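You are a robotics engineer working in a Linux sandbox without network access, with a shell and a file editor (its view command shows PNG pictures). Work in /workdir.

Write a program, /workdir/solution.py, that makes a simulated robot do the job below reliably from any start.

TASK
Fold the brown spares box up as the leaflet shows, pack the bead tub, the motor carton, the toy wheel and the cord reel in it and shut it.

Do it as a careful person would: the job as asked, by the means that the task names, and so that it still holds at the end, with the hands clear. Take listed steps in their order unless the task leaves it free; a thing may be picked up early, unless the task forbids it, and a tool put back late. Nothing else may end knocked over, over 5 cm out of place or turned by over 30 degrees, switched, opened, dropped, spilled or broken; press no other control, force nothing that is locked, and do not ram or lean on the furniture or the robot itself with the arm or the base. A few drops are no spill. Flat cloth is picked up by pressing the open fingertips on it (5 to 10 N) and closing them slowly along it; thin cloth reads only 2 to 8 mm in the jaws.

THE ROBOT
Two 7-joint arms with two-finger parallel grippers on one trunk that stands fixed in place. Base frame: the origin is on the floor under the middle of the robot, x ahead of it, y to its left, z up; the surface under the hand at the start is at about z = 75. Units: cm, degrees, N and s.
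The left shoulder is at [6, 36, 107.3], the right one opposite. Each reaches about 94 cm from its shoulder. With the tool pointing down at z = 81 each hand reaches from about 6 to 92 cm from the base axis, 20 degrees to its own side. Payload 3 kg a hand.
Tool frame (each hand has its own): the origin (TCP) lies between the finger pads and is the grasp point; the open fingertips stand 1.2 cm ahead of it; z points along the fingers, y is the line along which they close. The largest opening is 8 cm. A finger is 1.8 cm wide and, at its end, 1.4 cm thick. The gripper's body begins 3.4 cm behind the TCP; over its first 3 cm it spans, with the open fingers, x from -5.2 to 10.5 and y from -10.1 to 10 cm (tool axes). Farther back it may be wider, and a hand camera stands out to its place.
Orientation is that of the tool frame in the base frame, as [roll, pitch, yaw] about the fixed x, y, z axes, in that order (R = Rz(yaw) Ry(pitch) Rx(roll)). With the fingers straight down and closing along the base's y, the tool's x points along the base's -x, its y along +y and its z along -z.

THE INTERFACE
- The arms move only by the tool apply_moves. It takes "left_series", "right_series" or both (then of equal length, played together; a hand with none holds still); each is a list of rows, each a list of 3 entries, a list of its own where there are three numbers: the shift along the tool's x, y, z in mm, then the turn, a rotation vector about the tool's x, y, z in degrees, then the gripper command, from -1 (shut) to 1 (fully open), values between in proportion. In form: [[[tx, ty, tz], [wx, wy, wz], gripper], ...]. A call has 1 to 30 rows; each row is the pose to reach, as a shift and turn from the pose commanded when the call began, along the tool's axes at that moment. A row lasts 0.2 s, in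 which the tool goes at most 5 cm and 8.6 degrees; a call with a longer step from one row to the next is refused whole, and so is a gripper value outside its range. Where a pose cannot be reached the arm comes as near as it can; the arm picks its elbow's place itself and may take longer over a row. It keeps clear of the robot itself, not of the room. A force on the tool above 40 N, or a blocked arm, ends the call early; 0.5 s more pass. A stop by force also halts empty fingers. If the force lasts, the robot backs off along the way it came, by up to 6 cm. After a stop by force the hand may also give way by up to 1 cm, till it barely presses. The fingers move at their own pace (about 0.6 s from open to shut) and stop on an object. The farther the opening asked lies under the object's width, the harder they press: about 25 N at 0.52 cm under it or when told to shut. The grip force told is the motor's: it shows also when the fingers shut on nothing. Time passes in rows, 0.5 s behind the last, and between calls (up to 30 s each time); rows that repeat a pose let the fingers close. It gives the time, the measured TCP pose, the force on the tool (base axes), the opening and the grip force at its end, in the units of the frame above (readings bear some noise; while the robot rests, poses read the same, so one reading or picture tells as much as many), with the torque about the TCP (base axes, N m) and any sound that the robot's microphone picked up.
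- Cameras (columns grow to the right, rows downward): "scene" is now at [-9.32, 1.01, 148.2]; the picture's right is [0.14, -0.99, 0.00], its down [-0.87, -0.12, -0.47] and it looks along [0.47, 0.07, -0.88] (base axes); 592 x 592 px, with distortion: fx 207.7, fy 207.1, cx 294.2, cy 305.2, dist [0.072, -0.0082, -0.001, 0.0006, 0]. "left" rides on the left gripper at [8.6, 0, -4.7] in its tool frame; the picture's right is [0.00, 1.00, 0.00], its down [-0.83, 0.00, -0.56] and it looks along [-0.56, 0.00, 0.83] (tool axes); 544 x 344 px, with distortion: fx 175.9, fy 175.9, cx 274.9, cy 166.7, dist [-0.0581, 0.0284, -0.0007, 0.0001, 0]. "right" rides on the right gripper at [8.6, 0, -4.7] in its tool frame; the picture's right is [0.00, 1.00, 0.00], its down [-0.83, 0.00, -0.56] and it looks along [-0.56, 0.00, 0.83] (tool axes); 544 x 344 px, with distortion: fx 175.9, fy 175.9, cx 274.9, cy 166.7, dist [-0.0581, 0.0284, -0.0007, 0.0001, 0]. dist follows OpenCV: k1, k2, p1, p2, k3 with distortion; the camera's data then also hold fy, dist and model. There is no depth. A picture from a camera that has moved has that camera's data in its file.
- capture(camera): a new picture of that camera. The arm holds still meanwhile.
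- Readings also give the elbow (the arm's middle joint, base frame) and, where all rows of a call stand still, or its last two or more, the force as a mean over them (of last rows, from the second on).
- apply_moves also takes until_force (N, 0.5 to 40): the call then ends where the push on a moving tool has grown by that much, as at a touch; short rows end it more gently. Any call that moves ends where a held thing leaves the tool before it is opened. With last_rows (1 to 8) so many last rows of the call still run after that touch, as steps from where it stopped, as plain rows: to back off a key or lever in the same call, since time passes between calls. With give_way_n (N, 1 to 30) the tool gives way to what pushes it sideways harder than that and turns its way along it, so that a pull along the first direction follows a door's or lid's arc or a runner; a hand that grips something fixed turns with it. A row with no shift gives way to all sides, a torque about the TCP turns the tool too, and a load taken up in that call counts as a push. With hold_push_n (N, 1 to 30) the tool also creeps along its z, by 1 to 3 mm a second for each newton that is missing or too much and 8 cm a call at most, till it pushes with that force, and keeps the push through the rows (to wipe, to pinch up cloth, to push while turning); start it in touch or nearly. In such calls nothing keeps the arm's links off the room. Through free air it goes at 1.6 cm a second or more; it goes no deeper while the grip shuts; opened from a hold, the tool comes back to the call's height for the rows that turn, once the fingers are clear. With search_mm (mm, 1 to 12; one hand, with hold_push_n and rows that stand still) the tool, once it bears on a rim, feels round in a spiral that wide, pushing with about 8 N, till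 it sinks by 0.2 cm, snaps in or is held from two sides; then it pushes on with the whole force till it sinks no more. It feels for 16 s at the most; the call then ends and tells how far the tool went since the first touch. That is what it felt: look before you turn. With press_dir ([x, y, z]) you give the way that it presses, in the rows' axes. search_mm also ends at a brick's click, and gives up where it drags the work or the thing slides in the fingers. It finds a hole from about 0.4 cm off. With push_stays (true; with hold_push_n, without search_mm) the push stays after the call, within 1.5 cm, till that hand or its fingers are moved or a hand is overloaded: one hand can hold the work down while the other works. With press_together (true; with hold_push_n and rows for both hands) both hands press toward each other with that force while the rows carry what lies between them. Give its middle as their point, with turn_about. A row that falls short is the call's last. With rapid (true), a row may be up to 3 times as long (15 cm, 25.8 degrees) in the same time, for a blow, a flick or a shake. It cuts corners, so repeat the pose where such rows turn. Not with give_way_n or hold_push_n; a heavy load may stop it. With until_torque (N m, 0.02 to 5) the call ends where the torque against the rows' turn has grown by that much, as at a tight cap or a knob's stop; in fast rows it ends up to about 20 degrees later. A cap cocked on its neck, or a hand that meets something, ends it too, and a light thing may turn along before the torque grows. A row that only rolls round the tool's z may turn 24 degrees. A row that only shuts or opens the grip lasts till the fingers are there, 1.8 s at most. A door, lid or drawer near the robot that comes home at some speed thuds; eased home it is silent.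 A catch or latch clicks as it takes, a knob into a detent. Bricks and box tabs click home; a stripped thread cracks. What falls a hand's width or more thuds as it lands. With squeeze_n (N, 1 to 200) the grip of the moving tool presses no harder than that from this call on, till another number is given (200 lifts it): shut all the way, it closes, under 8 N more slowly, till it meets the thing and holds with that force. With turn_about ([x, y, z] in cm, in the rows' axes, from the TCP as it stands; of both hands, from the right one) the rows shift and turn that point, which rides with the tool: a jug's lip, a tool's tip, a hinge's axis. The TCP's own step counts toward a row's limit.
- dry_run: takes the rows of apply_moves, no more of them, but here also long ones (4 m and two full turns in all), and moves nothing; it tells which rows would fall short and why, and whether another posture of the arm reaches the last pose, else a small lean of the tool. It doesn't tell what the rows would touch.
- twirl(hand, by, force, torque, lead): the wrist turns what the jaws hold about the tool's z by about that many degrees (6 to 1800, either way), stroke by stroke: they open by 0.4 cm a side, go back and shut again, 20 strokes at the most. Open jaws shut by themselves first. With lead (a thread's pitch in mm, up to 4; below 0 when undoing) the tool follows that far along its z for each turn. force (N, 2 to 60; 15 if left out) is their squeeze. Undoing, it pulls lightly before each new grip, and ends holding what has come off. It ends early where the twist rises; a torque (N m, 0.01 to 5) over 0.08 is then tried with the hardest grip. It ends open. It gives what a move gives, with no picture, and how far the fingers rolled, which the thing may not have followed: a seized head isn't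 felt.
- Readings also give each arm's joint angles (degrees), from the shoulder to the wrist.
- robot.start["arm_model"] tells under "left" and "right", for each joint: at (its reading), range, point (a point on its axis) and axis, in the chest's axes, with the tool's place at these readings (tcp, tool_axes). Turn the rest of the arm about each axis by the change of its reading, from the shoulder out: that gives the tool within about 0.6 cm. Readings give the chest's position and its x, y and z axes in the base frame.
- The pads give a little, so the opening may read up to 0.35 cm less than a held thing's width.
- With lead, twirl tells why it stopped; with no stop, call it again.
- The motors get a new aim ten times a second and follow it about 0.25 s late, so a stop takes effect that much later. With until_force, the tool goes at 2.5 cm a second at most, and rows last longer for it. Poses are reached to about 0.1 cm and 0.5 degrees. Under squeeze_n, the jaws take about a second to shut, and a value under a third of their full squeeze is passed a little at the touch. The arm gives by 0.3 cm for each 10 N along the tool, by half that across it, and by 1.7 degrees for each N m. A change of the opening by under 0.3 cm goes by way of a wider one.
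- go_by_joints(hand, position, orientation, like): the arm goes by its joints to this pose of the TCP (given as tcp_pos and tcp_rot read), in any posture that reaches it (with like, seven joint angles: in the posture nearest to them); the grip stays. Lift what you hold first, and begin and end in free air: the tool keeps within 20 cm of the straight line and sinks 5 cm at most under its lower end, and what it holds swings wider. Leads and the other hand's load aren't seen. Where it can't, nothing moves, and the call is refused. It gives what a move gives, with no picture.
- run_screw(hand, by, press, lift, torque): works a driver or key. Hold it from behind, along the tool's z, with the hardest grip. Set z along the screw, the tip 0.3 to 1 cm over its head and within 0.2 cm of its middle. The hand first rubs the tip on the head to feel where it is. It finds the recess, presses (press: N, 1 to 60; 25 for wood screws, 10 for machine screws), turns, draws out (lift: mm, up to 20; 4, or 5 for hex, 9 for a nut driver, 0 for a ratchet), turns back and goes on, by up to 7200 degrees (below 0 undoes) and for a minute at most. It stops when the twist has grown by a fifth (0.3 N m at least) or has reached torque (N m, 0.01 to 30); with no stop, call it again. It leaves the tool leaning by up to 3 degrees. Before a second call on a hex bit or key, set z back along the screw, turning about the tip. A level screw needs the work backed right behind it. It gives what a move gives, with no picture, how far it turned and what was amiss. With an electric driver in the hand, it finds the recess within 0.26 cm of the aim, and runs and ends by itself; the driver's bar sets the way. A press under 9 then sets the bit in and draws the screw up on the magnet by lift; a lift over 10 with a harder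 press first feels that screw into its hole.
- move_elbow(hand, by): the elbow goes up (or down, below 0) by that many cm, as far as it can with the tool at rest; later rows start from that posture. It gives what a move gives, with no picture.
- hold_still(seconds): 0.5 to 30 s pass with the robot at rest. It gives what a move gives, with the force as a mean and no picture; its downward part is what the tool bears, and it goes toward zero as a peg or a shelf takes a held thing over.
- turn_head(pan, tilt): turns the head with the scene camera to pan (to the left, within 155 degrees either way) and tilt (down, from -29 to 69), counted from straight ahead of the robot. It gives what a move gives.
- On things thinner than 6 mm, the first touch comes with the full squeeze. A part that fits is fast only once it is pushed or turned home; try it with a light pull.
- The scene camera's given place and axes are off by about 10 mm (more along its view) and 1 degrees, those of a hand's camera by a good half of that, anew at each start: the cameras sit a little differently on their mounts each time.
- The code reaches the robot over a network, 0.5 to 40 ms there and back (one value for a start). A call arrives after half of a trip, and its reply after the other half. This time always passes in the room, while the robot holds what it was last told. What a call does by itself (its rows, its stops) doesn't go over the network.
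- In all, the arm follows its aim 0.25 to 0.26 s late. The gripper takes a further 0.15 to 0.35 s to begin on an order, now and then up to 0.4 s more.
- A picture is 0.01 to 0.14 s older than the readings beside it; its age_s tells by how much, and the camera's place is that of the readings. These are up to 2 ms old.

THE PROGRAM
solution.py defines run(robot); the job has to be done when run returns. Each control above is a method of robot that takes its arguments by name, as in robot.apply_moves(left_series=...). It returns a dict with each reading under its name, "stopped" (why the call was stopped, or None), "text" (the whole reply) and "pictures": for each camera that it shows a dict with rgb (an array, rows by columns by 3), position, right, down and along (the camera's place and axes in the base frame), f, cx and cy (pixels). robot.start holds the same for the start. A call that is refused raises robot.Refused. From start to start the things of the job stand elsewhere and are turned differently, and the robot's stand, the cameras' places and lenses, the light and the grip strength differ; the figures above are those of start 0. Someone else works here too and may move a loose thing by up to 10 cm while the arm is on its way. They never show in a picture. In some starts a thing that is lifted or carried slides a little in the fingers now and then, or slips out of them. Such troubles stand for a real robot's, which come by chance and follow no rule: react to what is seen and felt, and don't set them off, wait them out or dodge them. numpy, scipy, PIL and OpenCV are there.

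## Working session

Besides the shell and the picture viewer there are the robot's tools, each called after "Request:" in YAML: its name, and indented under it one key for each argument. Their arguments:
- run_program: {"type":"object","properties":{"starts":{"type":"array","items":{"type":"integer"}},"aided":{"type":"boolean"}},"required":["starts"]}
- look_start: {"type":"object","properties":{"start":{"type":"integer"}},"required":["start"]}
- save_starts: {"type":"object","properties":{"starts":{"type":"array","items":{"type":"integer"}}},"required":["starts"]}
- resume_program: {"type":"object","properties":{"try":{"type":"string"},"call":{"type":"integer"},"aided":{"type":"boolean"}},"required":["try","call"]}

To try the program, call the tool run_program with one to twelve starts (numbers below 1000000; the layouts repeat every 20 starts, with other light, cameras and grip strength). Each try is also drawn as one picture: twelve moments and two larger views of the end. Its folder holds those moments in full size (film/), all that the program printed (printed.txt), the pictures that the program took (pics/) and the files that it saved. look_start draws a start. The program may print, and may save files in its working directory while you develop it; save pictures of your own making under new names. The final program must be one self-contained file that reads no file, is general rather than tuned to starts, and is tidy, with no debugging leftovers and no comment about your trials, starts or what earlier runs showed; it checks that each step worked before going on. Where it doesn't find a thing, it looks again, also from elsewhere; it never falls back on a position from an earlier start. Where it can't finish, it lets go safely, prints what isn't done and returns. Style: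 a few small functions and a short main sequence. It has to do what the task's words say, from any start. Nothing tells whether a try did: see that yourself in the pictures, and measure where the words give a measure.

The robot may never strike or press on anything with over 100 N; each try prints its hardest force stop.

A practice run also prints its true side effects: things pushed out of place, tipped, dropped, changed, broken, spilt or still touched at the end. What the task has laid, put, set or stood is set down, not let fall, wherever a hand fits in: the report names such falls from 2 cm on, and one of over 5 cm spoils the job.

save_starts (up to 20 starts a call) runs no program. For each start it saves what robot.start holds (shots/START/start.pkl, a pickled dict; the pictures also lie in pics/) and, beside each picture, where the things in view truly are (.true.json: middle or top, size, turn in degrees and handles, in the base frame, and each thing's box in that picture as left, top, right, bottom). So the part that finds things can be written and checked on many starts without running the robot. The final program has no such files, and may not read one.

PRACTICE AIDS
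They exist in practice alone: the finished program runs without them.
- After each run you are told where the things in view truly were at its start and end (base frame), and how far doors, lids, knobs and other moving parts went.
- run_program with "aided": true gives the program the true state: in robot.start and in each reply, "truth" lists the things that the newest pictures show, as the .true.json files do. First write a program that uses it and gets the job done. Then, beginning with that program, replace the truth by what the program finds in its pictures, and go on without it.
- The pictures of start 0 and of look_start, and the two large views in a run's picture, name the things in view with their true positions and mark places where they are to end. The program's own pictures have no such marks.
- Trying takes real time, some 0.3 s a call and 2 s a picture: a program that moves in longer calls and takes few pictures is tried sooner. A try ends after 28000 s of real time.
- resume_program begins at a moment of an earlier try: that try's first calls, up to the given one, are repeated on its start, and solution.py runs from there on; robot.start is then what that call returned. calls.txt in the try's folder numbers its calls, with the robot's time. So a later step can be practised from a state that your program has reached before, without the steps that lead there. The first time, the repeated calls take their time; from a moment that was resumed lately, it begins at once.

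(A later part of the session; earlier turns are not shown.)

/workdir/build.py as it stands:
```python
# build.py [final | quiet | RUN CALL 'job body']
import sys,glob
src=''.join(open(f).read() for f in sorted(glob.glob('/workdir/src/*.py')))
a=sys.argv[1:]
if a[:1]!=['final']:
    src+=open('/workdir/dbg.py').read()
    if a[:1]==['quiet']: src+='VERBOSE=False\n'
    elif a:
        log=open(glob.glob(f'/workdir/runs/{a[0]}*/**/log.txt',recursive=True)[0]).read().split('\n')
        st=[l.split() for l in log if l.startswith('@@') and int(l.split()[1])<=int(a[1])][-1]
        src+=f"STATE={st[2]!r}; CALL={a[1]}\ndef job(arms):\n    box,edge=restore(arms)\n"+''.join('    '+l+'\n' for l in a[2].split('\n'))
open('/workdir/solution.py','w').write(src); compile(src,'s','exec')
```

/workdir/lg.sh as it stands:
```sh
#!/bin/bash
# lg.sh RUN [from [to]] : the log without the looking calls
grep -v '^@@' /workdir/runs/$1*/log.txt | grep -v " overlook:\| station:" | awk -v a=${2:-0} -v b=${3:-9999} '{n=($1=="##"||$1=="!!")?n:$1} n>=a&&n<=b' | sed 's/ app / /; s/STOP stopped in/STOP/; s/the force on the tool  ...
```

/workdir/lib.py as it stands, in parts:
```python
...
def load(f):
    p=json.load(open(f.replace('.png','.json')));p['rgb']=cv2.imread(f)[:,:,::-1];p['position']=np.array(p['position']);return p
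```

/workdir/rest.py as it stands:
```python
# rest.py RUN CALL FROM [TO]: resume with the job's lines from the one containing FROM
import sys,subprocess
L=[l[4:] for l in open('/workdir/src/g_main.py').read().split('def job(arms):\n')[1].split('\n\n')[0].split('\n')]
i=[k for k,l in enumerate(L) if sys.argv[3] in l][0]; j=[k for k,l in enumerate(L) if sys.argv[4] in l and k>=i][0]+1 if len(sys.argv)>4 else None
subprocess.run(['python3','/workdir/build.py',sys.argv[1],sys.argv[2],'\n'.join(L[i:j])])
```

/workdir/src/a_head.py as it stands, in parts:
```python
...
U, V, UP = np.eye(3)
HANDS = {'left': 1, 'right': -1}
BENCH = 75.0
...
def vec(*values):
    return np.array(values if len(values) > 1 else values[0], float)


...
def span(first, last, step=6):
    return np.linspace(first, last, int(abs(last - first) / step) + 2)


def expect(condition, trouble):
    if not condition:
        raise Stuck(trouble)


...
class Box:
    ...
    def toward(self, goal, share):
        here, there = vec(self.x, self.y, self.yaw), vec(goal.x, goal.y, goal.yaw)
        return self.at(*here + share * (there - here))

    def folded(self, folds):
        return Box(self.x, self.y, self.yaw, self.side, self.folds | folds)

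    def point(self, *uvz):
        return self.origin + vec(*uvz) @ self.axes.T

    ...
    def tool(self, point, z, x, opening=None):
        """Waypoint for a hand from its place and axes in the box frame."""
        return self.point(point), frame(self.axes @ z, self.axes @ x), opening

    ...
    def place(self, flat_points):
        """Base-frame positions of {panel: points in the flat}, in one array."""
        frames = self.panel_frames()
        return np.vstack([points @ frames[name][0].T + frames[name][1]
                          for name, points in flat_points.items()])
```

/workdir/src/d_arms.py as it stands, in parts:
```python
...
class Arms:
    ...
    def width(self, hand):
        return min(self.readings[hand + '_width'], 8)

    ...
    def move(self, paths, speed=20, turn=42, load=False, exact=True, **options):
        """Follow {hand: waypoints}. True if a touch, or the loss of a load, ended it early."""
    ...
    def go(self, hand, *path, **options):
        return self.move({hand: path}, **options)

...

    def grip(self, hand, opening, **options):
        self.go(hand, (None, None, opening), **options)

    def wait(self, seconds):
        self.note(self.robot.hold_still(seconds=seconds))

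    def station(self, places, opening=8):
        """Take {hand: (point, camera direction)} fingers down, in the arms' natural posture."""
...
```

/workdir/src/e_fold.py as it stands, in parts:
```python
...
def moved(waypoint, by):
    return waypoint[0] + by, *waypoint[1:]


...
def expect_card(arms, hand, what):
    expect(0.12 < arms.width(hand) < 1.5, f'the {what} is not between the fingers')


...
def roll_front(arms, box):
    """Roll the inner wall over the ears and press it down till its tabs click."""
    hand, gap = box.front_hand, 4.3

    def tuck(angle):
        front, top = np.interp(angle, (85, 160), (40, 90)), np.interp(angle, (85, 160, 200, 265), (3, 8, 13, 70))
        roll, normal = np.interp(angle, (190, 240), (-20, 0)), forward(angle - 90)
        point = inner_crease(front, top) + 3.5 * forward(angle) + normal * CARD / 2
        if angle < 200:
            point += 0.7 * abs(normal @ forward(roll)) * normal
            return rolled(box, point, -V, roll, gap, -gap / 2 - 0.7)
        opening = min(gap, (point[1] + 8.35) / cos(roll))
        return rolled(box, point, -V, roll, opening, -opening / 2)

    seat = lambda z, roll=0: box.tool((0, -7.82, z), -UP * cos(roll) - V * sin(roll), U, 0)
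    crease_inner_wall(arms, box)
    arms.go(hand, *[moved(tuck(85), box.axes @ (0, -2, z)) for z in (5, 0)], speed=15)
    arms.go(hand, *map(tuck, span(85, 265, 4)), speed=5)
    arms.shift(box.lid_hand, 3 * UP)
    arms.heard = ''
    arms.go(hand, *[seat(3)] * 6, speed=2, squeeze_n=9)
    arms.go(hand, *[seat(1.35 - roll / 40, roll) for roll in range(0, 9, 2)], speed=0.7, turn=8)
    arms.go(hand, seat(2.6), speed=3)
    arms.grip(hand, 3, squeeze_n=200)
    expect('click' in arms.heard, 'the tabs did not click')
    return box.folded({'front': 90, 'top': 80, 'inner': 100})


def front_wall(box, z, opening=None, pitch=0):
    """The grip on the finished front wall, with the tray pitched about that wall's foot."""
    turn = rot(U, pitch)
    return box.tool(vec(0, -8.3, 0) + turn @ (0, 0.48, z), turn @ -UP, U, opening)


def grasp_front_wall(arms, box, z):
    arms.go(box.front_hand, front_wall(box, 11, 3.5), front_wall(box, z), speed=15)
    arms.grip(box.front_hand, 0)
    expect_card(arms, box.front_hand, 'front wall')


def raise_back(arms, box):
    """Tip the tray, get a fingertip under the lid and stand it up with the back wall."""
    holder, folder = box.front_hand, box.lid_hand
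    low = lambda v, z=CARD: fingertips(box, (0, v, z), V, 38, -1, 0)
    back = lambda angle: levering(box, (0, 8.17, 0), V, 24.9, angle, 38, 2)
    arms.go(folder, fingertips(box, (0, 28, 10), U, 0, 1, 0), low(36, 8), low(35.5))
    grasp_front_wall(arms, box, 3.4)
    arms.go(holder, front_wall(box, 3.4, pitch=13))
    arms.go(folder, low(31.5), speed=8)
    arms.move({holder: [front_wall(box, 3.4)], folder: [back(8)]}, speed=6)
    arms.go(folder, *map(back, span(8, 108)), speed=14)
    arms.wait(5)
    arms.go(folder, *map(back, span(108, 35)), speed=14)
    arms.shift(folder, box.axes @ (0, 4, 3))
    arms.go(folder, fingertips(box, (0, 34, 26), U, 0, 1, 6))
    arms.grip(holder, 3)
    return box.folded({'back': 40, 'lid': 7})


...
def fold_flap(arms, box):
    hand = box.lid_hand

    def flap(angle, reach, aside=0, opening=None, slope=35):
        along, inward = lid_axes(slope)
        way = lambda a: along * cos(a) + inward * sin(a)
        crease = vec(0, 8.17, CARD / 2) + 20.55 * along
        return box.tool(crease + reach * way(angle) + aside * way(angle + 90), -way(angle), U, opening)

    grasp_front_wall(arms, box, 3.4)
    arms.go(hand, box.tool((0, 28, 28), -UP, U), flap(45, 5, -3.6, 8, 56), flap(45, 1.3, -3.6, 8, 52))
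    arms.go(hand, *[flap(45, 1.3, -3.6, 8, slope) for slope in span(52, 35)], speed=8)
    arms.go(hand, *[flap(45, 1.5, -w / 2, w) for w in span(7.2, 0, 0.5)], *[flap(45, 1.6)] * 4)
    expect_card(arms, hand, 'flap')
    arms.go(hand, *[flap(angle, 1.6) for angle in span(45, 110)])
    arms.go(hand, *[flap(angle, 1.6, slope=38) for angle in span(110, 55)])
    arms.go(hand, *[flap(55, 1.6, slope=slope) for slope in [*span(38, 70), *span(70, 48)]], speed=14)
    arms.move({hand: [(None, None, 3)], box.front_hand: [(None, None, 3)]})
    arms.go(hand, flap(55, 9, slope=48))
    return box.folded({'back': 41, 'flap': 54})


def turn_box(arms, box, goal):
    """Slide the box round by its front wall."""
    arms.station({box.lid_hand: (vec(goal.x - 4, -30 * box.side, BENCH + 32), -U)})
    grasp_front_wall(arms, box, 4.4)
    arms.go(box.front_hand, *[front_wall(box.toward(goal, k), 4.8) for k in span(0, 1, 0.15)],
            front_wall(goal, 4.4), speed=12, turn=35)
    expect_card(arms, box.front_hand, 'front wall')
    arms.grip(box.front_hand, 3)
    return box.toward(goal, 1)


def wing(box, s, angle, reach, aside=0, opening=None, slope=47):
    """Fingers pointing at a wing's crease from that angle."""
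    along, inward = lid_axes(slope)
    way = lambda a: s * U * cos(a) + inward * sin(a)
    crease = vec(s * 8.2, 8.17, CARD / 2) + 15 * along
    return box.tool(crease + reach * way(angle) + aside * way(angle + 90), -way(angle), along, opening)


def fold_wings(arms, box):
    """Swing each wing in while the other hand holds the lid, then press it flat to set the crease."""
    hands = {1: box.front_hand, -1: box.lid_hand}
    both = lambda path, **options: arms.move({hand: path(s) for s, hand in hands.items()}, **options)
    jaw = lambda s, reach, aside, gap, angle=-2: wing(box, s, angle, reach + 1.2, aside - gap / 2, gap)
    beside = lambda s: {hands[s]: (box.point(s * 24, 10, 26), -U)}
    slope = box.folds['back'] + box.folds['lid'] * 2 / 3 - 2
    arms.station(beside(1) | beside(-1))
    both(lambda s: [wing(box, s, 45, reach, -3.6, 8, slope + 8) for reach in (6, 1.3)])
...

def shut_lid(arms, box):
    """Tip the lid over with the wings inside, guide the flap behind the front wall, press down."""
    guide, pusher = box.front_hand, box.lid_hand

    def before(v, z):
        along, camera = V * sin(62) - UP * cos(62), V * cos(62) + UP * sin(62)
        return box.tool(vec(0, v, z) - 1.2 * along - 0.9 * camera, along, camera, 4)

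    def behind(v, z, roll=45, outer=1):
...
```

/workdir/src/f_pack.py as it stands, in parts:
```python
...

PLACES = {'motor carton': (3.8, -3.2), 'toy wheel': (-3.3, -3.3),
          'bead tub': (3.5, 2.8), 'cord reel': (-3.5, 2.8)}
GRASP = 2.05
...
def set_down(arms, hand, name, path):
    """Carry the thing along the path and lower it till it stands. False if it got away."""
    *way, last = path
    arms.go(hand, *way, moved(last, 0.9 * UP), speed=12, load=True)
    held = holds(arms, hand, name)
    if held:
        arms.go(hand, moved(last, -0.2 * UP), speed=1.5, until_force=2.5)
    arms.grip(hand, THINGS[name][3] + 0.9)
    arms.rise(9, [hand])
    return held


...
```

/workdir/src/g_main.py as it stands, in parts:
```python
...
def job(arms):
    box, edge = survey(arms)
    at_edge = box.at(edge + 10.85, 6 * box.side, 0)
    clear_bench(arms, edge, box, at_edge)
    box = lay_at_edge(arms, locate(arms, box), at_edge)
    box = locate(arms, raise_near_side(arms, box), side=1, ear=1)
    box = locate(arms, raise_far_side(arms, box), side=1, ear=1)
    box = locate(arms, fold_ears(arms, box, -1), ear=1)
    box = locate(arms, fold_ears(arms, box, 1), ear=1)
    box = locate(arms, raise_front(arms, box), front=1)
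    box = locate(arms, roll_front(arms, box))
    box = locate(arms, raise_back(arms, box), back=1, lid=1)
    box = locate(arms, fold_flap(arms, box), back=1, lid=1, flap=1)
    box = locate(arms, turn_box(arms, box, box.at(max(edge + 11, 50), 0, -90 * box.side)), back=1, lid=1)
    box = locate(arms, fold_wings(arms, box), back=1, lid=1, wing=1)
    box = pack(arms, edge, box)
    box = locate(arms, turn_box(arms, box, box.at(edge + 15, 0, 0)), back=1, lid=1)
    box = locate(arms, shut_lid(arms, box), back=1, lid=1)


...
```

View /workdir/runs/067_start39/film.png

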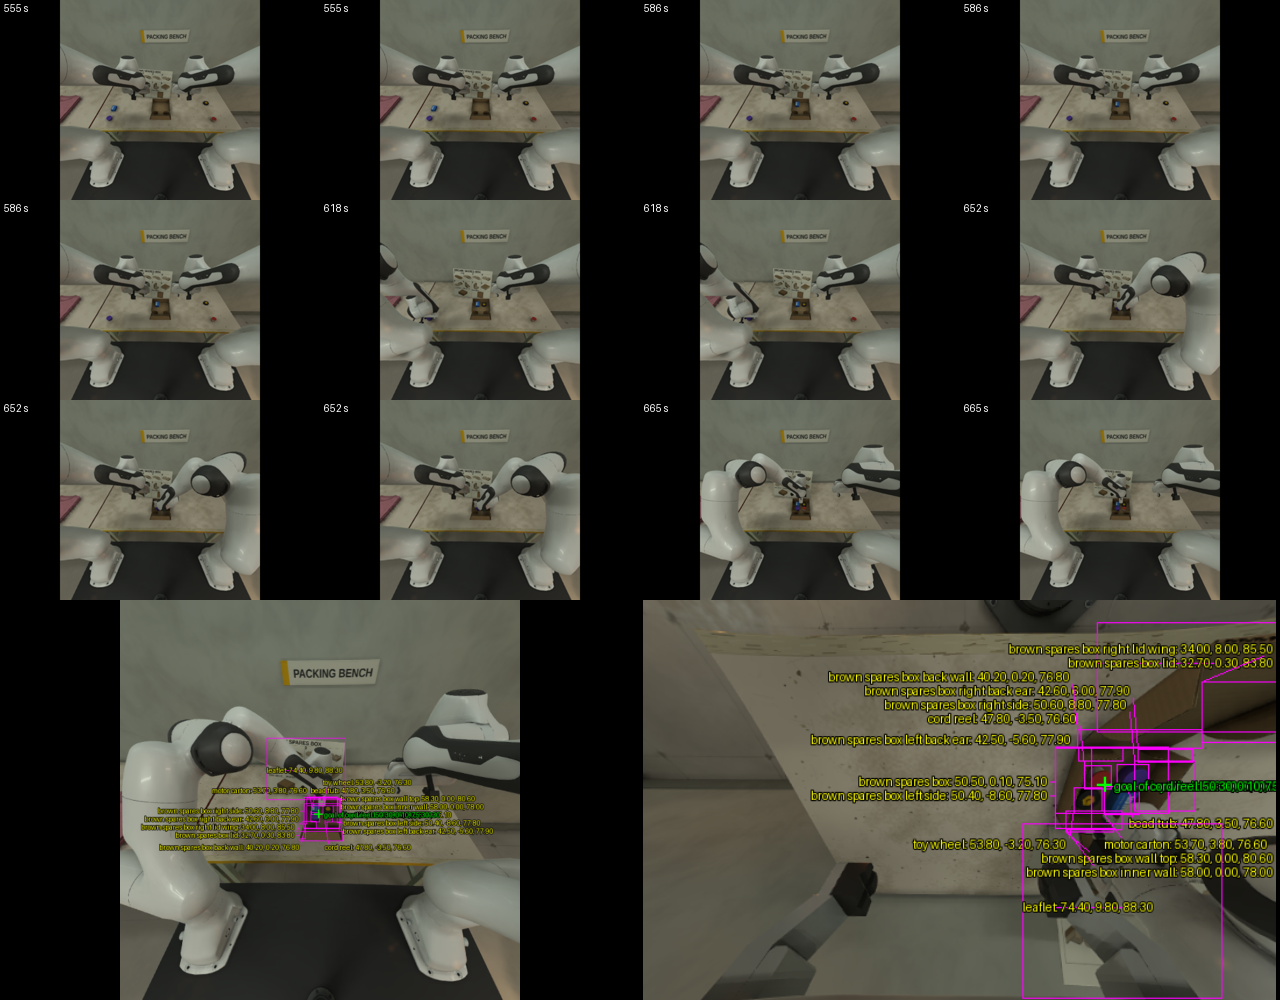

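```bash
cd /workdir && tail -8 runs/067_start39/log.txt | cut -c1-420 | grep -v '^@@'; tail -3 runs/067_start39/calls.txt | cut -c1-600; for r in 064 065 066 067; do grep -h -A8 '"leaflet"' runs/$r*/pics/*.true.json 2>/dev/null | head -3; done; python3 - <<'E'
import json,glob
for s in range(20):
    for f in glob.glob(f'/workdir/shots/{s}/pics/*.true.json'):
        d=json.load(open(f)); d=d if isinstance(d,list) else d.get('things',d)
        L=[t for t in d if t['name']=='leaflet']
        if L: print(s,round(json.load(open('/workdir/edges.json'))[str(s)][1],1),{k:v for k,v in L[0].items() if k not in('box','name')}); break
E
```

```text
351 overlook:467 cap     
352 overlook:467 cap     
## 352 at [ 50.6   0.  -90.6] e[ 0.1 -0.1  0.4] sh0.99 WT80/73 IW100/106
353 station:438 app R[-30.2 13.9 31.9]f1w7.99    [5,-45,6,159,4,66,7]
354 station:442 go_ R[-30.3 13.9 32. ]f1w7.99    [5,-45,6,158,4,66,8]
355 grasp_front_wall:713 app L[-0. -7.8 5.4]f1w3.52   STOP stopped in row 14 (left hand): the force on the tool passed its limit at 40 N (the readings are from after the [16,39,19,106,-20,37,-43]
!! a hand met something
353 660.5 s apply_moves
354 661.3 s go_by_joints
355 664.8 s apply_moves
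2 25.6 {'centre': [74.2, 9.6, 88.3], 'size': [42.0, 19.3, 26.5], 'yaw': -92.0, 'tilt': 0, 'foot_top_z': [75.0, 101.5]}
3 34.9 {'centre': [87.5, -3.0, 88.3], 'size': [42.0, 19.3, 26.5], 'yaw': -90.0, 'tilt': 0, 'foot_top_z': [75.0, 101.5]}
12 28.7 {'centre': [79.8, -4.1, 88.3], 'size': [42.0, 19.3, 26.5], 'yaw': -86.0, 'tilt': 0, 'foot_top_z': [75.0, 101.5]}
17 32.8 {'centre': [77.3, 9.5, 88.3], 'size': [42.0, 19.3, 26.5], 'yaw': -87.0, 'tilt': 0, 'foot_top_z': [75.0, 101.5]}
19 24.9 {'centre': [73.6, 10.3, 88.3], 'size': [42.0, 19.3, 26.5], 'yaw': -100.0, 'tilt': 0, 'foot_top_z': [75.0, 101.5]}
```

```bash
cd /workdir && python3 - <<'E'
p='src/d_arms.py'; s=open(p).read()
s=s.replace("""    def grip(self, hand, opening, **options):
        self.go(hand, (None, None, opening), **options)
""","""    def grip(self, hand, opening, newtons=200):
        self.go(hand, (None, None, opening), squeeze_n=newtons)
""")
open(p,'w').write(s)
p='src/e_fold.py'; s=open(p).read()
s=s.replace("arms.grip(hand, 3, squeeze_n=200)","arms.grip(hand, 3)")
s=s.replace("""def front_wall(box, z, opening=None, pitch=0):""","""def front_wall(box, z=3.4, opening=None, pitch=0):""")
s=s.replace("""def grasp_front_wall(arms, box, z):
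    arms.go(box.front_hand, front_wall(box, 11, 3.5), front_wall(box, z), speed=15)
    arms.grip(box.front_hand, 0)
""","""def grasp_front_wall(arms, box):
    arms.go(box.front_hand, front_wall(box, 11, 3.5), front_wall(box), speed=15)
    arms.grip(box.front_hand, 0, 10)
""")
s=s.replace("grasp_front_wall(arms, box, 3.4)","grasp_front_wall(arms, box)").replace("front_wall(box, 3.4, pitch=13)","front_wall(box, pitch=13)").replace("front_wall(box, 3.4)","front_wall(box)")
s=s.replace("""    arms.move({hand: [(None, None, 3)], box.front_hand: [(None, None, 3)]})
""","""    arms.grip(hand, 3)
    arms.grip(box.front_hand, 3)
""")
a=s.index('def turn_box('); b=s.index('def wing(')
s=s[:a]+'''def turn_box(arms, box, goal):
    """Slide the box round by a side wall."""
    hand = box.lid_hand
    wall = lambda place, z, opening=None: place.tool((8.65, -1.5, z), -UP, V, opening)
    arms.station({box.front_hand: (vec(goal.x - 4, 34 * box.side, BENCH + 32), -U)})
    arms.go(hand, wall(box, 26, 3), wall(box, 4.5), speed=15)
    arms.grip(hand, 0)
    expect_card(arms, hand, 'side wall')
    arms.go(hand, *[wall(box.toward(goal, k), 4.7) for k in span(0, 1, 0.15)], wall(goal, 4.5),
            speed=10, turn=30)
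    expect_card(arms, hand, 'side wall')
    arms.grip(hand, 2.5)
    return box.toward(goal, 1)


'''+s[b:]
open(p,'w').write(s)
p='src/g_main.py'; s=open(p).read()
s=s.replace("max(edge + 11, 50)","max(edge + 11, 48)")
open(p,'w').write(s)
p='src/f_pack.py'; s=open(p).read()
s=s.replace("THINGS[name][3] + 0.9)","THINGS[name][3] + 0.7)").replace("'motor carton': (3.8, -3.2), 'toy wheel': (-3.3, -3.3)","'motor carton': (3.7, -3.2), 'toy wheel': (-3.1, -3.3)").replace("(3.5, 2.8), 'cord reel': (-3.5, 2.8)","(3.3, 2.8), 'cord reel': (-3.5, 2.8)")
open(p,'w').write(s)
E
grep "^##" runs/06[0-2]*/log.txt | cut -c1-120 | tail -14
```

```text
runs/062_start39/log.txt:## 105 at [36.7  5.5  2.4] e[-0.  -0.   0.4] sh0.85 RS87/86 RFE-12/-12 RBE-11/-12 LS13/12
runs/062_start39/log.txt:## 119 at [43.8  5.6  2.7] e[ 0.  -0.1 -0.3] sh0.95 LS83/84
runs/062_start39/log.txt:## 142 at [43.9  5.7  2.7] e[-0.1 -0.  -0.3] sh0.95 RFE88/87 LFE90/89
runs/062_start39/log.txt:## 165 at [44.   5.6  2.5] e[-0.  -0.1  0.5] sh0.96 RBE88/88 LBE89/88
runs/062_start39/log.txt:## 181 at [43.9  5.6  2.6] e[ 0.  -0.  -0.4] sh0.94 FW42/40
runs/062_start39/log.txt:## 205 at [43.9  5.4  2.8] e[ 0.  -0.1 -0.2] sh1.01 FW89/90 WT80/79 IW100/100
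runs/062_start39/log.txt:## 223 at [44.1  5.3  3.1] e[ 0.1 -0.1  0.1] sh0.99 BW41/-0
runs/062_start39/log.txt:## 238 at [44.1  5.2  3.2] e[ 0.1 -0.   0.2] sh0.99 BW32/-0 FL52/52
runs/062_start39/log.txt:## 250 at [35.4 -0.2 90.1] e[ 0.  -0.1  0.1] sh0.75 WT80/73 IW100/106
```

```bash
cd /workdir && python3 rest.py 062 205 "raise_back"
```

```text
(no output)
```

Request:
resume_program:
  try: "062_start39"
  call: 205
  aided: true

```text
start 39: the program ran to its end; ended at 513 s after 56 calls; force stops 1, the hardest at 40 N; side effects: spares right dust is still touched; spares left dust is still touched; picture: runs/068_start39/film.png
truly, at the start (base frame, cm): brown spares box middle [43.0, 5.1, 75.1], turned 178.0 degrees; bead tub middle [36.4, 36.9, 76.3], turned -175.0 degrees; brown spares box inside top [43.0, 4.9, 75.3], turned 178.0 degrees; motor carton middle [49.3, 29.8, 76.3], turned 25.0 degrees; toy wheel middle [61.5, -30.0, 76.0], turned -68.0 degrees; cord reel middle [35.8, -35.2, 76.3], turned -31.0 degrees; brown spares box left lid wing middle [52.6, -16.7, 75.1], turned to 0.0 degrees (shut 90.0, open 0.0); brown spares box left back ear middle [54.0, -6.0, 75.1], turned to 0.0 degrees (shut 90.0, open 0.0); brown spares box lid middle [42.4, -16.1, 75.1], turned to 0.0 degrees (shut 90.0, open 0.0); brown spares box inner wall middle [43.4, 21.8, 75.1], turned to -0.0 degrees (shut 90.0, open 0.0); brown spares box wall top middle [43.3, 18.9, 75.1], turned to -0.0 degrees (shut 90.0, open 0.0); brown spares box back wall middle [42.7, -5.8, 75.1], turned to -0.0 degrees (shut 90.0, open 0.0); brown spares box left front ear middle [54.5, 15.5, 75.1], turned to -0.0 degrees (shut 90.0, open 0.0); brown spares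 box front wall middle [43.3, 15.9, 75.1], turned to -0.0 degrees (shut 90.0, open 0.0); brown spares box lid flap middle [42.1, -25.9, 75.1], turned to 0.0 degrees (shut 90.0, open 0.0); brown spares box left side middle [54.3, 4.8, 75.1], turned to -0.0 degrees (shut 90.0, open 0.0)
truly, at the end (base frame, cm): brown spares box middle [48.5, -0.3, 75.3], turned 89.0 degrees; bead tub middle [36.3, 48.0, 76.3], turned -175.0 degrees; brown spares box inside top [48.3, -0.3, 75.5], turned 89.0 degrees; motor carton middle [48.1, 48.0, 76.3], turned 0.0 degrees; toy wheel middle [56.6, -47.9, 76.0], turned -68.0 degrees; cord reel middle [36.4, -47.9, 76.3], turned -30.0 degrees; brown spares box left lid wing middle [32.3, -7.9, 86.1], turned to 100.8 degrees (shut 90.0, open 0.0); brown spares box right lid wing middle [32.2, 9.4, 85.9], turned to 49.2 degrees (shut 90.0, open 0.0); brown spares box lid middle [31.1, -0.1, 84.5], turned to 5.9 degrees (shut 90.0, open 0.0); brown spares box lid flap middle [26.3, -0.1, 92.3], turned to 52.0 degrees (shut 90.0, open 0.0); brown spares box left back ear middle [40.6, -6.0, 78.1], turned to 88.5 degrees (shut 90.0, open 0.0); brown spares box right back ear middle [40.7, 5.6, 78.1], turned to 87.9 degrees (shut 90.0, open 0.0); brown spares box back wall middle [38.3, -0.1, 77.2], turned to 40.5 degrees (shut 90.0, open 0.0); brown spares box left side middle [48.4, -9.0, 77.9], turned to 88.8 degrees (shut 90.0, open 0.0); brown spares box right side middle [48.7, 8.4, 78.1], turned to 89.6 degrees (shut 90.0, open 0.0); brown spares box wall top middle [56.4, -0.5, 80.6], turned to 75.7 degrees (shut 90.0, open 0.0)
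truly, parts that move: brown spares box left lid wing turns from 90 (shut) to 0 (open) degrees: 0 at the start, 0 to 100.8 on the way, 100.8 at the end; brown spares box left back ear turns from 90 (shut) to 0 (open) degrees: 0 at the start, -12 to 151.2 on the way, 88.5 at the end; brown spares box lid turns from 90 (shut) to 0 (open) degrees: 0 at the start, -1 to 21.5 on the way, 5.9 at the end; brown spares box inner wall turns from 90 (shut) to 0 (open) degrees: -0 at the start, -0.9 to 125.7 on the way, 103.3 at the end; brown spares box wall top turns from 90 (shut) to 0 (open) degrees: -0 at the start, -0.2 to 80.5 on the way, 75.7 at the end; brown spares box back wall turns from 90 (shut) to 0 (open) degrees: -0 at the start, -1.2 to 40.5 on the way, 40.5 at the end; brown spares box left front ear turns from 90 (shut) to 0 (open) degrees: -0 at the start, -11.8 to 151.5 on the way, 89.6 at the end; brown spares box front wall turns from 90 (shut) to 0 (open) degrees: -0 at the start, -0.3 to 90.5 on the way, 89.7 at the end
223 at [43.9  5.4  2.7] e[ 0.  -0.  -0.3] sh1.00 BW41/-0
240 at [43.9  5.1  2.8] e[ 0.  -0.1 -0.2] sh0.98 BW39/-0 FL52/52
252 at [ 48.3  -0.1 -90.1] e[ 0.1 -0.  -0.1] sh0.93 
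261 fold_wings:803 app R[-7.9 17.1 12.2]f2w0.26 LW=101 box=[48.5,-0.3,75.3],89,1  STOP stopped in row 13 (right hand): the force on the tool passed its limit at 40 N (the readings are from after th [46,17,-7,130,20,79,22]
261 !! a hand met something
Not done: a hand met something
```

```bash
cd /workdir && ./lg.sh 068 | grep -v "pick_up\|## spot\|set_down\|fold_wings" | cut -c1-170
```

```text
206 raise_back:723 R[ 0.1 35.4 1.7]f1w0.00 BW=-0 FL=0 FW=90 IW=100 LFE=90 LID=0 LS=89 LW=1 RFE=90 RS=89 RW=1 WT=79 box=[43.9,5.5,75.2],-177,0 carton=[48.1,48.0,76.3],0 re
207 grasp_front_wall:713 L[ 0.1 -7.9 3.5]f1w3.45 RBE=88 [14,19,14,147,-18,15,47]
208 grasp_front_wall:714 L[ 0.1 -7.9 3.5]f1w0.95 [14,19,14,147,-18,14,47]
209 raise_back:725 L[ 0.1 -8.7 3.6]f2w0.95 IW=102 box=[43.8,5.7,76.9],-177,12 [-10,23,33,152,-6,4,29]
210 raise_back:726 R[ 0.1 31.4 1.8]f2w0.00 box=[43.9,5.6,76.9],-177,12 [-3,22,8,145,73,37,23]
211 raise_back:727 L[ 0. -7.8 3.6]f5w0.95 R[ 0.1 33. 2.3]f1w0.00 LID=5 box=[43.9,5.4,75.1],-177,0 [17,19,12,147,-15,15,45] [-4,21,7,145,71,38,24]
212 raise_back:728 R[ 0.1 2.6 22.5]f1w0.00 FL=3 LID=22 box=[43.9,5.4,75.3],-177,1 [16,2,27,137,64,31,76]
213 raise_back:729 hol box=[44.0,5.4,75.3],-177,1 
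214 raise_back:730 R[ 0. 28.9 13. ]f0w0.00 FL=1 LID=8 box=[44.0,5.4,75.1],-177,0 [0,2,8,151,63,44,42]
215 raise_back:731 R[ 0. 32.8 16.1]f1w0.00 LBE=89 [-3,-4,4,151,55,49,45]
216 raise_back:732 R[-0. 34. 27.2]f1w5.98 box=[43.9,5.4,75.1],-177,0 [1,-22,10,149,4,53,5]
217 raise_back:733 L[ 0. -7.8 3.4]f1w3.06 WT=77 [17,20,11,147,-15,14,45]
## 223 at [43.9 5.4 2.7] e[ 0. -0. -0.3] sh1.00 BW41/-0
224 grasp_front_wall:713 L[-0.1 -7.7 3.5]f1w3.52 [14,20,14,146,-18,15,47]
225 grasp_front_wall:714 L[-0.1 -7.7 3.5]f0w0.91 box=[43.9,5.2,75.2],-177,0 [14,20,14,146,-18,15,47]
226 fold_flap:752 R[ 0. 24.2 18.1]f1w7.99 [9,-6,16,148,-7,41,28]
227 fold_flap:753 R[ 0.1 28.8 12.7]f1w7.99 LID=6 [9,-1,8,155,23,26,-6]
228 fold_flap:754 R[-0.1 25.4 13.6]f7w0.55 FL=32 LID=14 box=[43.9,5.3,75.2],-177,0 [11,-1,10,153,23,26,-1]
229 fold_flap:756 R[-0.1 23.7 12.9]f5w0.24 FL=104 LID=16 box=[43.9,5.2,75.2],-177,0 [26,20,15,128,-45,80,67]
230 fold_flap:757 R[-0.1 24.3 14.5]f4w0.24 FL=52 LID=11 [12,-1,12,150,-4,32,25]
231 fold_flap:758 R[ 0. 21.7 17.1]f2w0.24 [14,-2,16,144,-16,44,40]
232 fold_flap:759 R[ 0. 21.6 17. ]f1w2.94 LID=8 [14,-1,16,144,-16,44,40]
233 fold_flap:760 L[-0. -7.7 3.5]f0w3.03 box=[43.9,5.2,75.1],-177,0 [14,20,14,146,-18,15,47]
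234 fold_flap:761 R[ 0. 20. 24.2]f1w2.94 [16,-9,17,140,-11,55,36]
## 240 at [43.9 5.1 2.8] e[ 0. -0.1 -0.2] sh0.98 BW39/-0 FL52/52
243 turn_box:770 R[ 8.5 -1.3 4.5]f1w3.02 [38,25,15,133,-17,23,-26]
244 turn_box:771 R[ 8.5 -1.3 4.5]f0w0.27 box=[44.1,5.1,75.2],-177,0 [38,25,15,133,-17,23,-26]
245 turn_box:773 R[-5.8 -3.2 4.6]f1w0.27 box=[48.2,-0.1,75.2],90,0 [49,37,-3,110,3,34,43]
246 turn_box:776 R[-5.8 -3.2 4.5]f0w2.44 box=[48.2,-0.1,75.1],90,0 [49,37,-3,110,3,34,44]
## 252 at [ 48.3 -0.1 -90.1] e[ 0.1 -0. -0.1] sh0.93 
!! a hand met something
```

```bash
cd /workdir && ./lg.sh 068 253 | cut -c1-250; grep "^261" runs/068*/log.txt; ./lg.sh 065 255 260
```

```text
256 fold_wings:796 L[11.5 19.3 10.2]f1w7.95 R[-11.7 19.3 10.4]f1w7.98 [34,10,-12,155,68,69,-16] [34,9,-13,155,68,69,-16]
257 fold_wings:797 L[11.6 20.7 8.7]f0w7.95 R[-11.7 20.6 8.7]f1w7.98 BW=36 box=[48.1,0.0,75.1],90,0 [36,8,-11,158,75,62,-25] [36,8,-11,159,74,62,-25]
258 fold_wings:798 L[ 9.4 18.9 10.7]f5w0.48 R[-9.5 18.8 10.6]f5w0.26 LID=5 LW=47 RW=36 box=[48.5,-0.2,75.4],89,1 [36,6,-10,156,74,62,-20] [36,6,-10,156,74,62,-19]
259 fold_wings:801 L[ 9.4 17.5 11.9]f3w0.48 R[-9.5 17.4 11.9]f3w0.26 BW=40 box=[48.7,-0.2,75.4],89,1 [34,8,-11,152,69,68,-13] [34,8,-11,152,69,68,-13]
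260 fold_wings:803 L[ 9.3 17.5 12. ]f4w0.25 LW=45 RW=50 box=[48.6,-0.1,75.3],90,1 [35,8,-10,150,64,68,-9]
261 fold_wings:803 R[-7.9 17.1 12.2]f2w0.26 LW=101 box=[48.5,-0.3,75.3],89,1 STOP row 13 (right hand): the force on the tool passed its limit at 40 N (the readings are from after th [46,17,-7,130,20,79,22]
!! a hand met something
261 fold_wings:803 app R[-7.9 17.1 12.2]f2w0.26 LW=101 box=[48.5,-0.3,75.3],89,1  STOP stopped in row 13 (right hand): the force on the tool passed its limit at 40 N (the readings are from after th [46,17,-7,130,20,79,22]
255 fold_wings:789 L[11.6 19.4 10.2]f1w8.00 R[-11.7 19.4 10.3]f1w7.93 [32,11,-11,152,68,70,-16] [30,11,-10,152,66,70,-16]
256 fold_wings:790 L[11.6 20.7 8.6]f0w8.00 R[-11.8 20.7 8.7]f0w7.93 BW=36 [34,10,-10,156,74,62,-24] [32,10,-9,156,72,62,-24]
257 fold_wings:791 L[ 9.4 18.9 10.6]f7w0.45 R[-9.5 18.8 10.7]f6w0.45 BW=34 LID=6 LW=37 RW=41 box=[50.2,0.0,75.3],91,1 [34,8,-9,153,73,62,-19] [32,8,-8,153,72,63,-19]
258 fold_wings:794 L[ 9.4 17.6 11.9]f3w0.48 R[-9.5 17.4 12. ]f3w0.44 BW=40 box=[50.4,0.1,75.4],91,1 [32,10,-10,150,68,69,-12] [31,10,-9,149,67,70,-12]
259 fold_wings:796 L[ 9.3 17.5 11.9]f3w0.24 BW=42 RW=52 box=[50.2,0.2,75.4],92,1 [33,10,-9,148,64,68,-8]
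260 fold_wings:796 R[-9.4 17.5 12. ]f4w0.26 LW=50 box=[50.1,0.0,75.3],91,1 [33,10,-9,148,63,68,-8]
```

View /workdir/runs/068_start39/film.png

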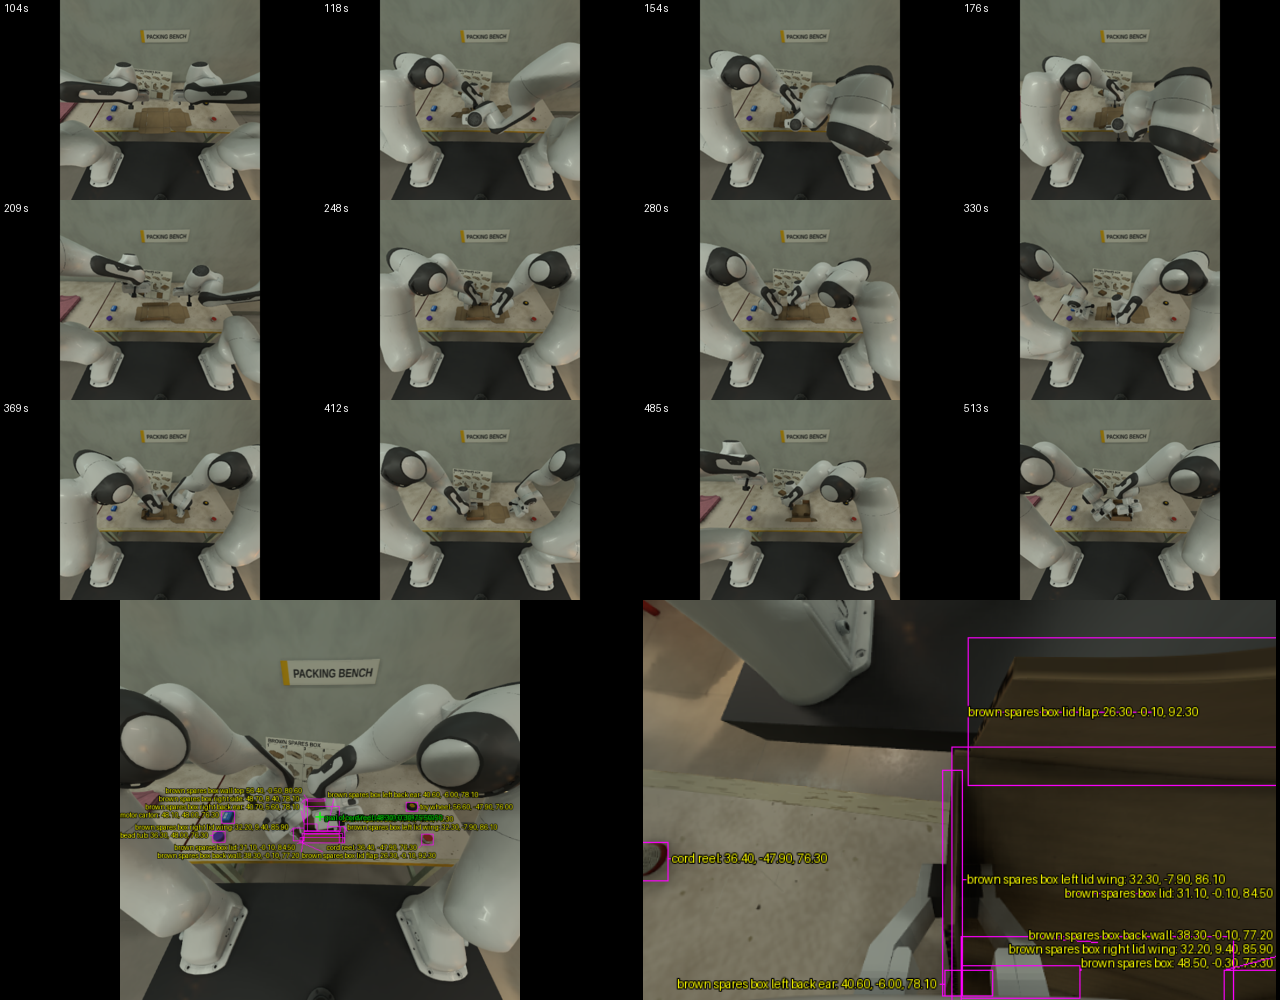

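```bash
cd /workdir && python3 - <<'E'
p='src/e_fold.py'; s=open(p).read()
a=s.index('def fold_wings('); b=s.index('def shut_lid(')
s=s[:a]+'''def fold_wing(arms, box, hand, s):
    """Swing the pinched wing in, then take it with the lid between the jaws and press it flat."""
    arms.go(hand, *[wing(box, s, angle, 1.6) for angle in [*span(28, 112), *span(112, 50)]])
    arms.go(hand, *[jaws(box, s, 0.4, 1.7, 3.4, 50)] * 4, jaws(box, s, 7, 1.7, 3.4, 50), speed=12)
    arms.go(hand, jaws(box, s, 9, 1.5, 4.2, 30), jaws(box, s, 5, 0.5, 4.2))
    arms.go(hand, *[jaws(box, s, *step) for step in (
        (2.4, 0.5, 4.2), (1.5, 1.4, 4.2), (0.2, 2.2, 4.2), (-1, 2.3, 4.2), (-2.5, 2, 3.6))], speed=3)
    arms.go(hand, *[(jaws(box, s, -2.5, 2 - 1.6 * k, 3.6 - 2.8 * k)[0], None, 0)
                    for k in (0, 0, 0.25, 0.5, 0.75, 1, 1, 1)], squeeze_n=20)
    expect(0.42 < arms.width(hand) < 1, 'a wing is not folded flat between the fingers')
    arms.wait(1.5)
    arms.go(hand, *[jaws(box, s, -2.5, 2.2, 2.7)] * 3, squeeze_n=200)


def fold_wings(arms, box):
    """Pinch both wings and fold them one by one, while the other hand steadies the lid."""
    hands = {1: box.front_hand, -1: box.lid_hand}
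    both = lambda path, **options: arms.move({hand: path(s) for s, hand in hands.items()}, **options)
    slope = box.folds['back'] + box.folds['lid'] * 2 / 3 - 2
    arms.station({hand: (box.point(s * 24, 10, 26), -U) for s, hand in hands.items()})
    both(lambda s: [wing(box, s, 45, reach, -3.6, 8, slope + 8) for reach in (6, 1.3)])
    both(lambda s: [wing(box, s, 45, 1.3, -3.6, 8, slope)], speed=6)
    both(lambda s: [wing(box, s, 45, 1.5, -w / 2, w, slope) for w in [*span(7.2, 0, 0.5), 0, 0, 0, 0]])
    for hand in HANDS:
        expect_card(arms, hand, 'wing')
    both(lambda s: [wing(box, s, angle, 1.6) for angle in span(45, 28)], speed=6)
    for s, hand in hands.items():
        fold_wing(arms, box, hand, s)
    both(lambda s: [(jaws(box, s, -2.5, 2.2 + 3.2 * k, 2.7 + 3.8 * k)[0], None, 6.5)
                    for k in (0, 0.3, 0.6, 1, 1, 1)])
    both(lambda s: [jaws(box, s, 5, 5.4, 6.5), moved(jaws(box, s, 9, 5.4, 6.5), 4 * UP)], speed=8)
    return box.folded({('wing', 1): 98, ('wing', -1): 98})


'''+s[b:]
s=s.replace('''def fold_wing(arms''','''def jaws(box, s, reach, upper, gap, angle=-2):
    """Open fingers at a wing's crease, the upper one's face that far above the wing's line."""
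    return wing(box, s, angle, reach + 1.2, upper - gap / 2, gap)


def fold_wing(arms''')
open(p,'w').write(s)
E
python3 rest.py 068 252 "fold_wings"
```

```text
(no output)
```

Request:
resume_program:
  try: "068_start39"
  call: 252
  aided: true

```text
start 39: the program ran to its end; ended at 546 s after 19 calls; force stops 0; side effects: spares lid is still touched; spares right dust is still touched; spares left dust is still touched; picture: runs/069_start39/film.png
truly, at the start (base frame, cm): brown spares box middle [43.0, 5.1, 75.1], turned 178.0 degrees; bead tub middle [36.4, 36.9, 76.3], turned -175.0 degrees; brown spares box inside top [43.0, 4.9, 75.3], turned 178.0 degrees; motor carton middle [49.3, 29.8, 76.3], turned 25.0 degrees; toy wheel middle [61.5, -30.0, 76.0], turned -68.0 degrees; cord reel middle [35.8, -35.2, 76.3], turned -31.0 degrees; brown spares box left lid wing middle [52.6, -16.7, 75.1], turned to 0.0 degrees (shut 90.0, open 0.0); brown spares box left back ear middle [54.0, -6.0, 75.1], turned to 0.0 degrees (shut 90.0, open 0.0); brown spares box lid middle [42.4, -16.1, 75.1], turned to 0.0 degrees (shut 90.0, open 0.0); brown spares box inner wall middle [43.4, 21.8, 75.1], turned to -0.0 degrees (shut 90.0, open 0.0); brown spares box wall top middle [43.3, 18.9, 75.1], turned to -0.0 degrees (shut 90.0, open 0.0); brown spares box back wall middle [42.7, -5.8, 75.1], turned to -0.0 degrees (shut 90.0, open 0.0); brown spares box left front ear middle [54.5, 15.5, 75.1], turned to -0.0 degrees (shut 90.0, open 0.0); brown spares box front wall middle [43.3, 15.9, 75.1], turned to -0.0 degrees (shut 90.0, open 0.0); brown spares box lid flap middle [42.1, -25.9, 75.1], turned to 0.0 degrees (shut 90.0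, open 0.0); brown spares box left side middle [54.3, 4.8, 75.1], turned to -0.0 degrees (shut 90.0, open 0.0)
truly, at the end (base frame, cm): brown spares box middle [48.7, 2.3, 75.3], turned 90.0 degrees; bead tub middle [36.3, 48.0, 76.3], turned -175.0 degrees; brown spares box inside top [48.5, 2.3, 75.4], turned 90.0 degrees; motor carton middle [48.1, 48.0, 76.3], turned 0.0 degrees; toy wheel middle [56.6, -47.9, 76.0], turned -68.0 degrees; cord reel middle [36.4, -47.9, 76.3], turned -30.0 degrees; brown spares box right lid wing middle [31.8, 8.8, 85.2], turned to 146.5 degrees (shut 90.0, open 0.0); brown spares box left lid wing middle [32.5, -6.0, 86.0], turned to 85.4 degrees (shut 90.0, open 0.0); brown spares box lid middle [31.2, 2.3, 84.3], turned to 7.5 degrees (shut 90.0, open 0.0); brown spares box lid flap middle [26.4, 2.4, 92.0], turned to 51.9 degrees (shut 90.0, open 0.0); brown spares box back wall middle [38.5, 2.3, 77.0], turned to 39.6 degrees (shut 90.0, open 0.0); brown spares box right back ear middle [40.7, 8.0, 77.9], turned to 87.5 degrees (shut 90.0, open 0.0); brown spares box left back ear middle [40.8, -3.5, 78.1], turned to 88.4 degrees (shut 90.0, open 0.0); brown spares box left side middle [48.8, -6.4, 78.1], turned to 88.7 degrees (shut 90.0, open 0.0); brown spares box right side middle [48.6, 11.0, 77.8], turned to 89.5 degrees (shut 90.0, open 0.0); brown spares box wall top middle [56.5, 2.4, 80.7], turned to 75.7 degrees (shut 90.0, open 0.0)
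truly, parts that move: brown spares box left lid wing turns from 90 (shut) to 0 (open) degrees: 0 at the start, 0 to 91.7 on the way, 85.4 at the end; brown spares box left back ear turns from 90 (shut) to 0 (open) degrees: 0 at the start, 0 to 89 on the way, 88.4 at the end; brown spares box lid turns from 90 (shut) to 0 (open) degrees: 0 at the start, -1 to 21.5 on the way, 7.5 at the end; brown spares box inner wall turns from 90 (shut) to 0 (open) degrees: -0 at the start, -0 to 103.3 on the way, 103.3 at the end; brown spares box wall top turns from 90 (shut) to 0 (open) degrees: -0 at the start, -0 to 79.3 on the way, 75.7 at the end; brown spares box back wall turns from 90 (shut) to 0 (open) degrees: -0 at the start, -0 to 41 on the way, 39.6 at the end; brown spares box left front ear turns from 90 (shut) to 0 (open) degrees: -0 at the start, -0 to -0 on the way, -0 at the end; brown spares box front wall turns from 90 (shut) to 0 (open) degrees: -0 at the start, -0 to 90.4 on the way, 89.7 at the end
271 !! a wing is not folded flat between the fingers
Not done: a wing is not folded flat between the fingers
```

```bash
cd /workdir && ./lg.sh 069 | grep -v "pick_up\|## spot\|set_down" | cut -c1-170
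```

```text
256 fold_wings:813 L[11.5 19.4 10.2]f1w7.98 R[-11.7 19.3 10.4]f1w7.96 [34,10,-12,154,69,69,-16] [34,9,-13,155,68,69,-16]
257 fold_wings:814 L[11.6 20.7 8.6]f0w7.98 R[-11.8 20.6 8.7]f0w7.96 BW=36 box=[48.1,0.0,75.1],90,0 [36,8,-11,158,75,62,-25] [36,8,-11,159,75,62,-25]
258 fold_wings:815 L[ 9.5 18.9 10.7]f6w0.48 R[-9.5 18.8 10.7]f6w0.56 LID=6 LW=39 RW=35 box=[48.5,-0.1,75.4],89,1 [36,6,-10,156,74,62,-20] [36,6,-10,156,74,62,-20]
259 fold_wings:818 L[ 9.5 17.9 11.7]f2w0.25 R[-9.7 17.8 11.6]f3w0.25 BW=40 LW=28 RW=28 box=[48.7,-0.1,75.4],90,1 [31,10,-12,157,85,74,-26] [31,10,-12,157,84,74,-26]
260 fold_wing:795 L[ 9.1 17.4 12. ]f1w0.25 RW=50 box=[48.8,-0.3,75.4],89,1 [36,8,-10,150,64,68,-9]
261 fold_wing:796 L[13.6 14. 15.4]f1w3.36 LW=25 box=[48.5,0.1,75.4],92,2 [31,4,-15,148,55,74,-5]
262 fold_wing:797 L[14.4 19.8 9.7]f1w4.14 box=[48.5,0.2,75.4],92,2 [20,27,-16,163,96,100,-52]
263 fold_wing:798 L[ 7. 18.2 11.3]f3w3.56 RW=133 box=[48.6,-0.1,75.4],91,2 [26,22,-6,162,111,95,-46]
264 fold_wing:800 L[ 7. 18.3 11.1]f1w0.50 LW=28 RW=172 box=[48.7,-0.2,75.4],90,1 [26,23,-6,161,111,96,-46]
265 fold_wing:803 hol 
266 fold_wing:804 L[ 7. 17.7 11.8]f1w2.68 RW=136 box=[48.6,-0.1,75.4],90,1 [26,21,-6,161,111,94,-44]
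267 fold_wing:795 R[-9.3 17.5 12. ]f1w0.25 LW=49 box=[48.4,0.0,75.4],90,1 [35,8,-10,151,64,68,-9]
268 fold_wing:796 R[-13.4 13.9 15.4]f1w3.36 RW=134 box=[48.4,0.0,75.3],90,1 [31,4,-15,148,55,74,-6]
269 fold_wing:797 R[-14.1 19.7 9.9]f0w4.17 RW=132 box=[48.4,-0.2,75.3],90,1 [21,26,-16,164,97,100,-51]
270 fold_wing:798 R[-7.1 18.2 11.2]f5w3.58 LW=92 RW=148 box=[48.9,2.4,75.5],92,2 [26,22,-7,162,112,95,-46]
271 fold_wing:800 R[-7.2 18.4 11.1]f9w0.00 LID=8 LW=85 RW=146 box=[48.7,2.3,75.3],90,1 [26,22,-7,162,111,95,-46]
!! a wing is not folded flat between the fingers
```

```bash
cd /workdir && python3 - <<'E'
p='src/e_fold.py'; s=open(p).read()
s=s.replace("arms.go(hand, *[jaws(box, s, -2.5, 2.2, 2.7)] * 3, squeeze_n=200)","arms.go(hand, *[jaws(box, s, -2.5, 1.6, 2)] * 3, jaws(box, s, -4.4, 1.6, 2), speed=3, squeeze_n=200)")
s=s.replace("jaws(box, s, -2.5, 2.2 + 3.2 * k, 2.7 + 3.8 * k)[0]","jaws(box, s, -4.4 + 2 * k, 1.6 + 3.8 * k, 2 + 4.5 * k)[0]")
open(p,'w').write(s)
E
python3 rest.py 068 252 "fold_wings"
```

```text
(no output)
```

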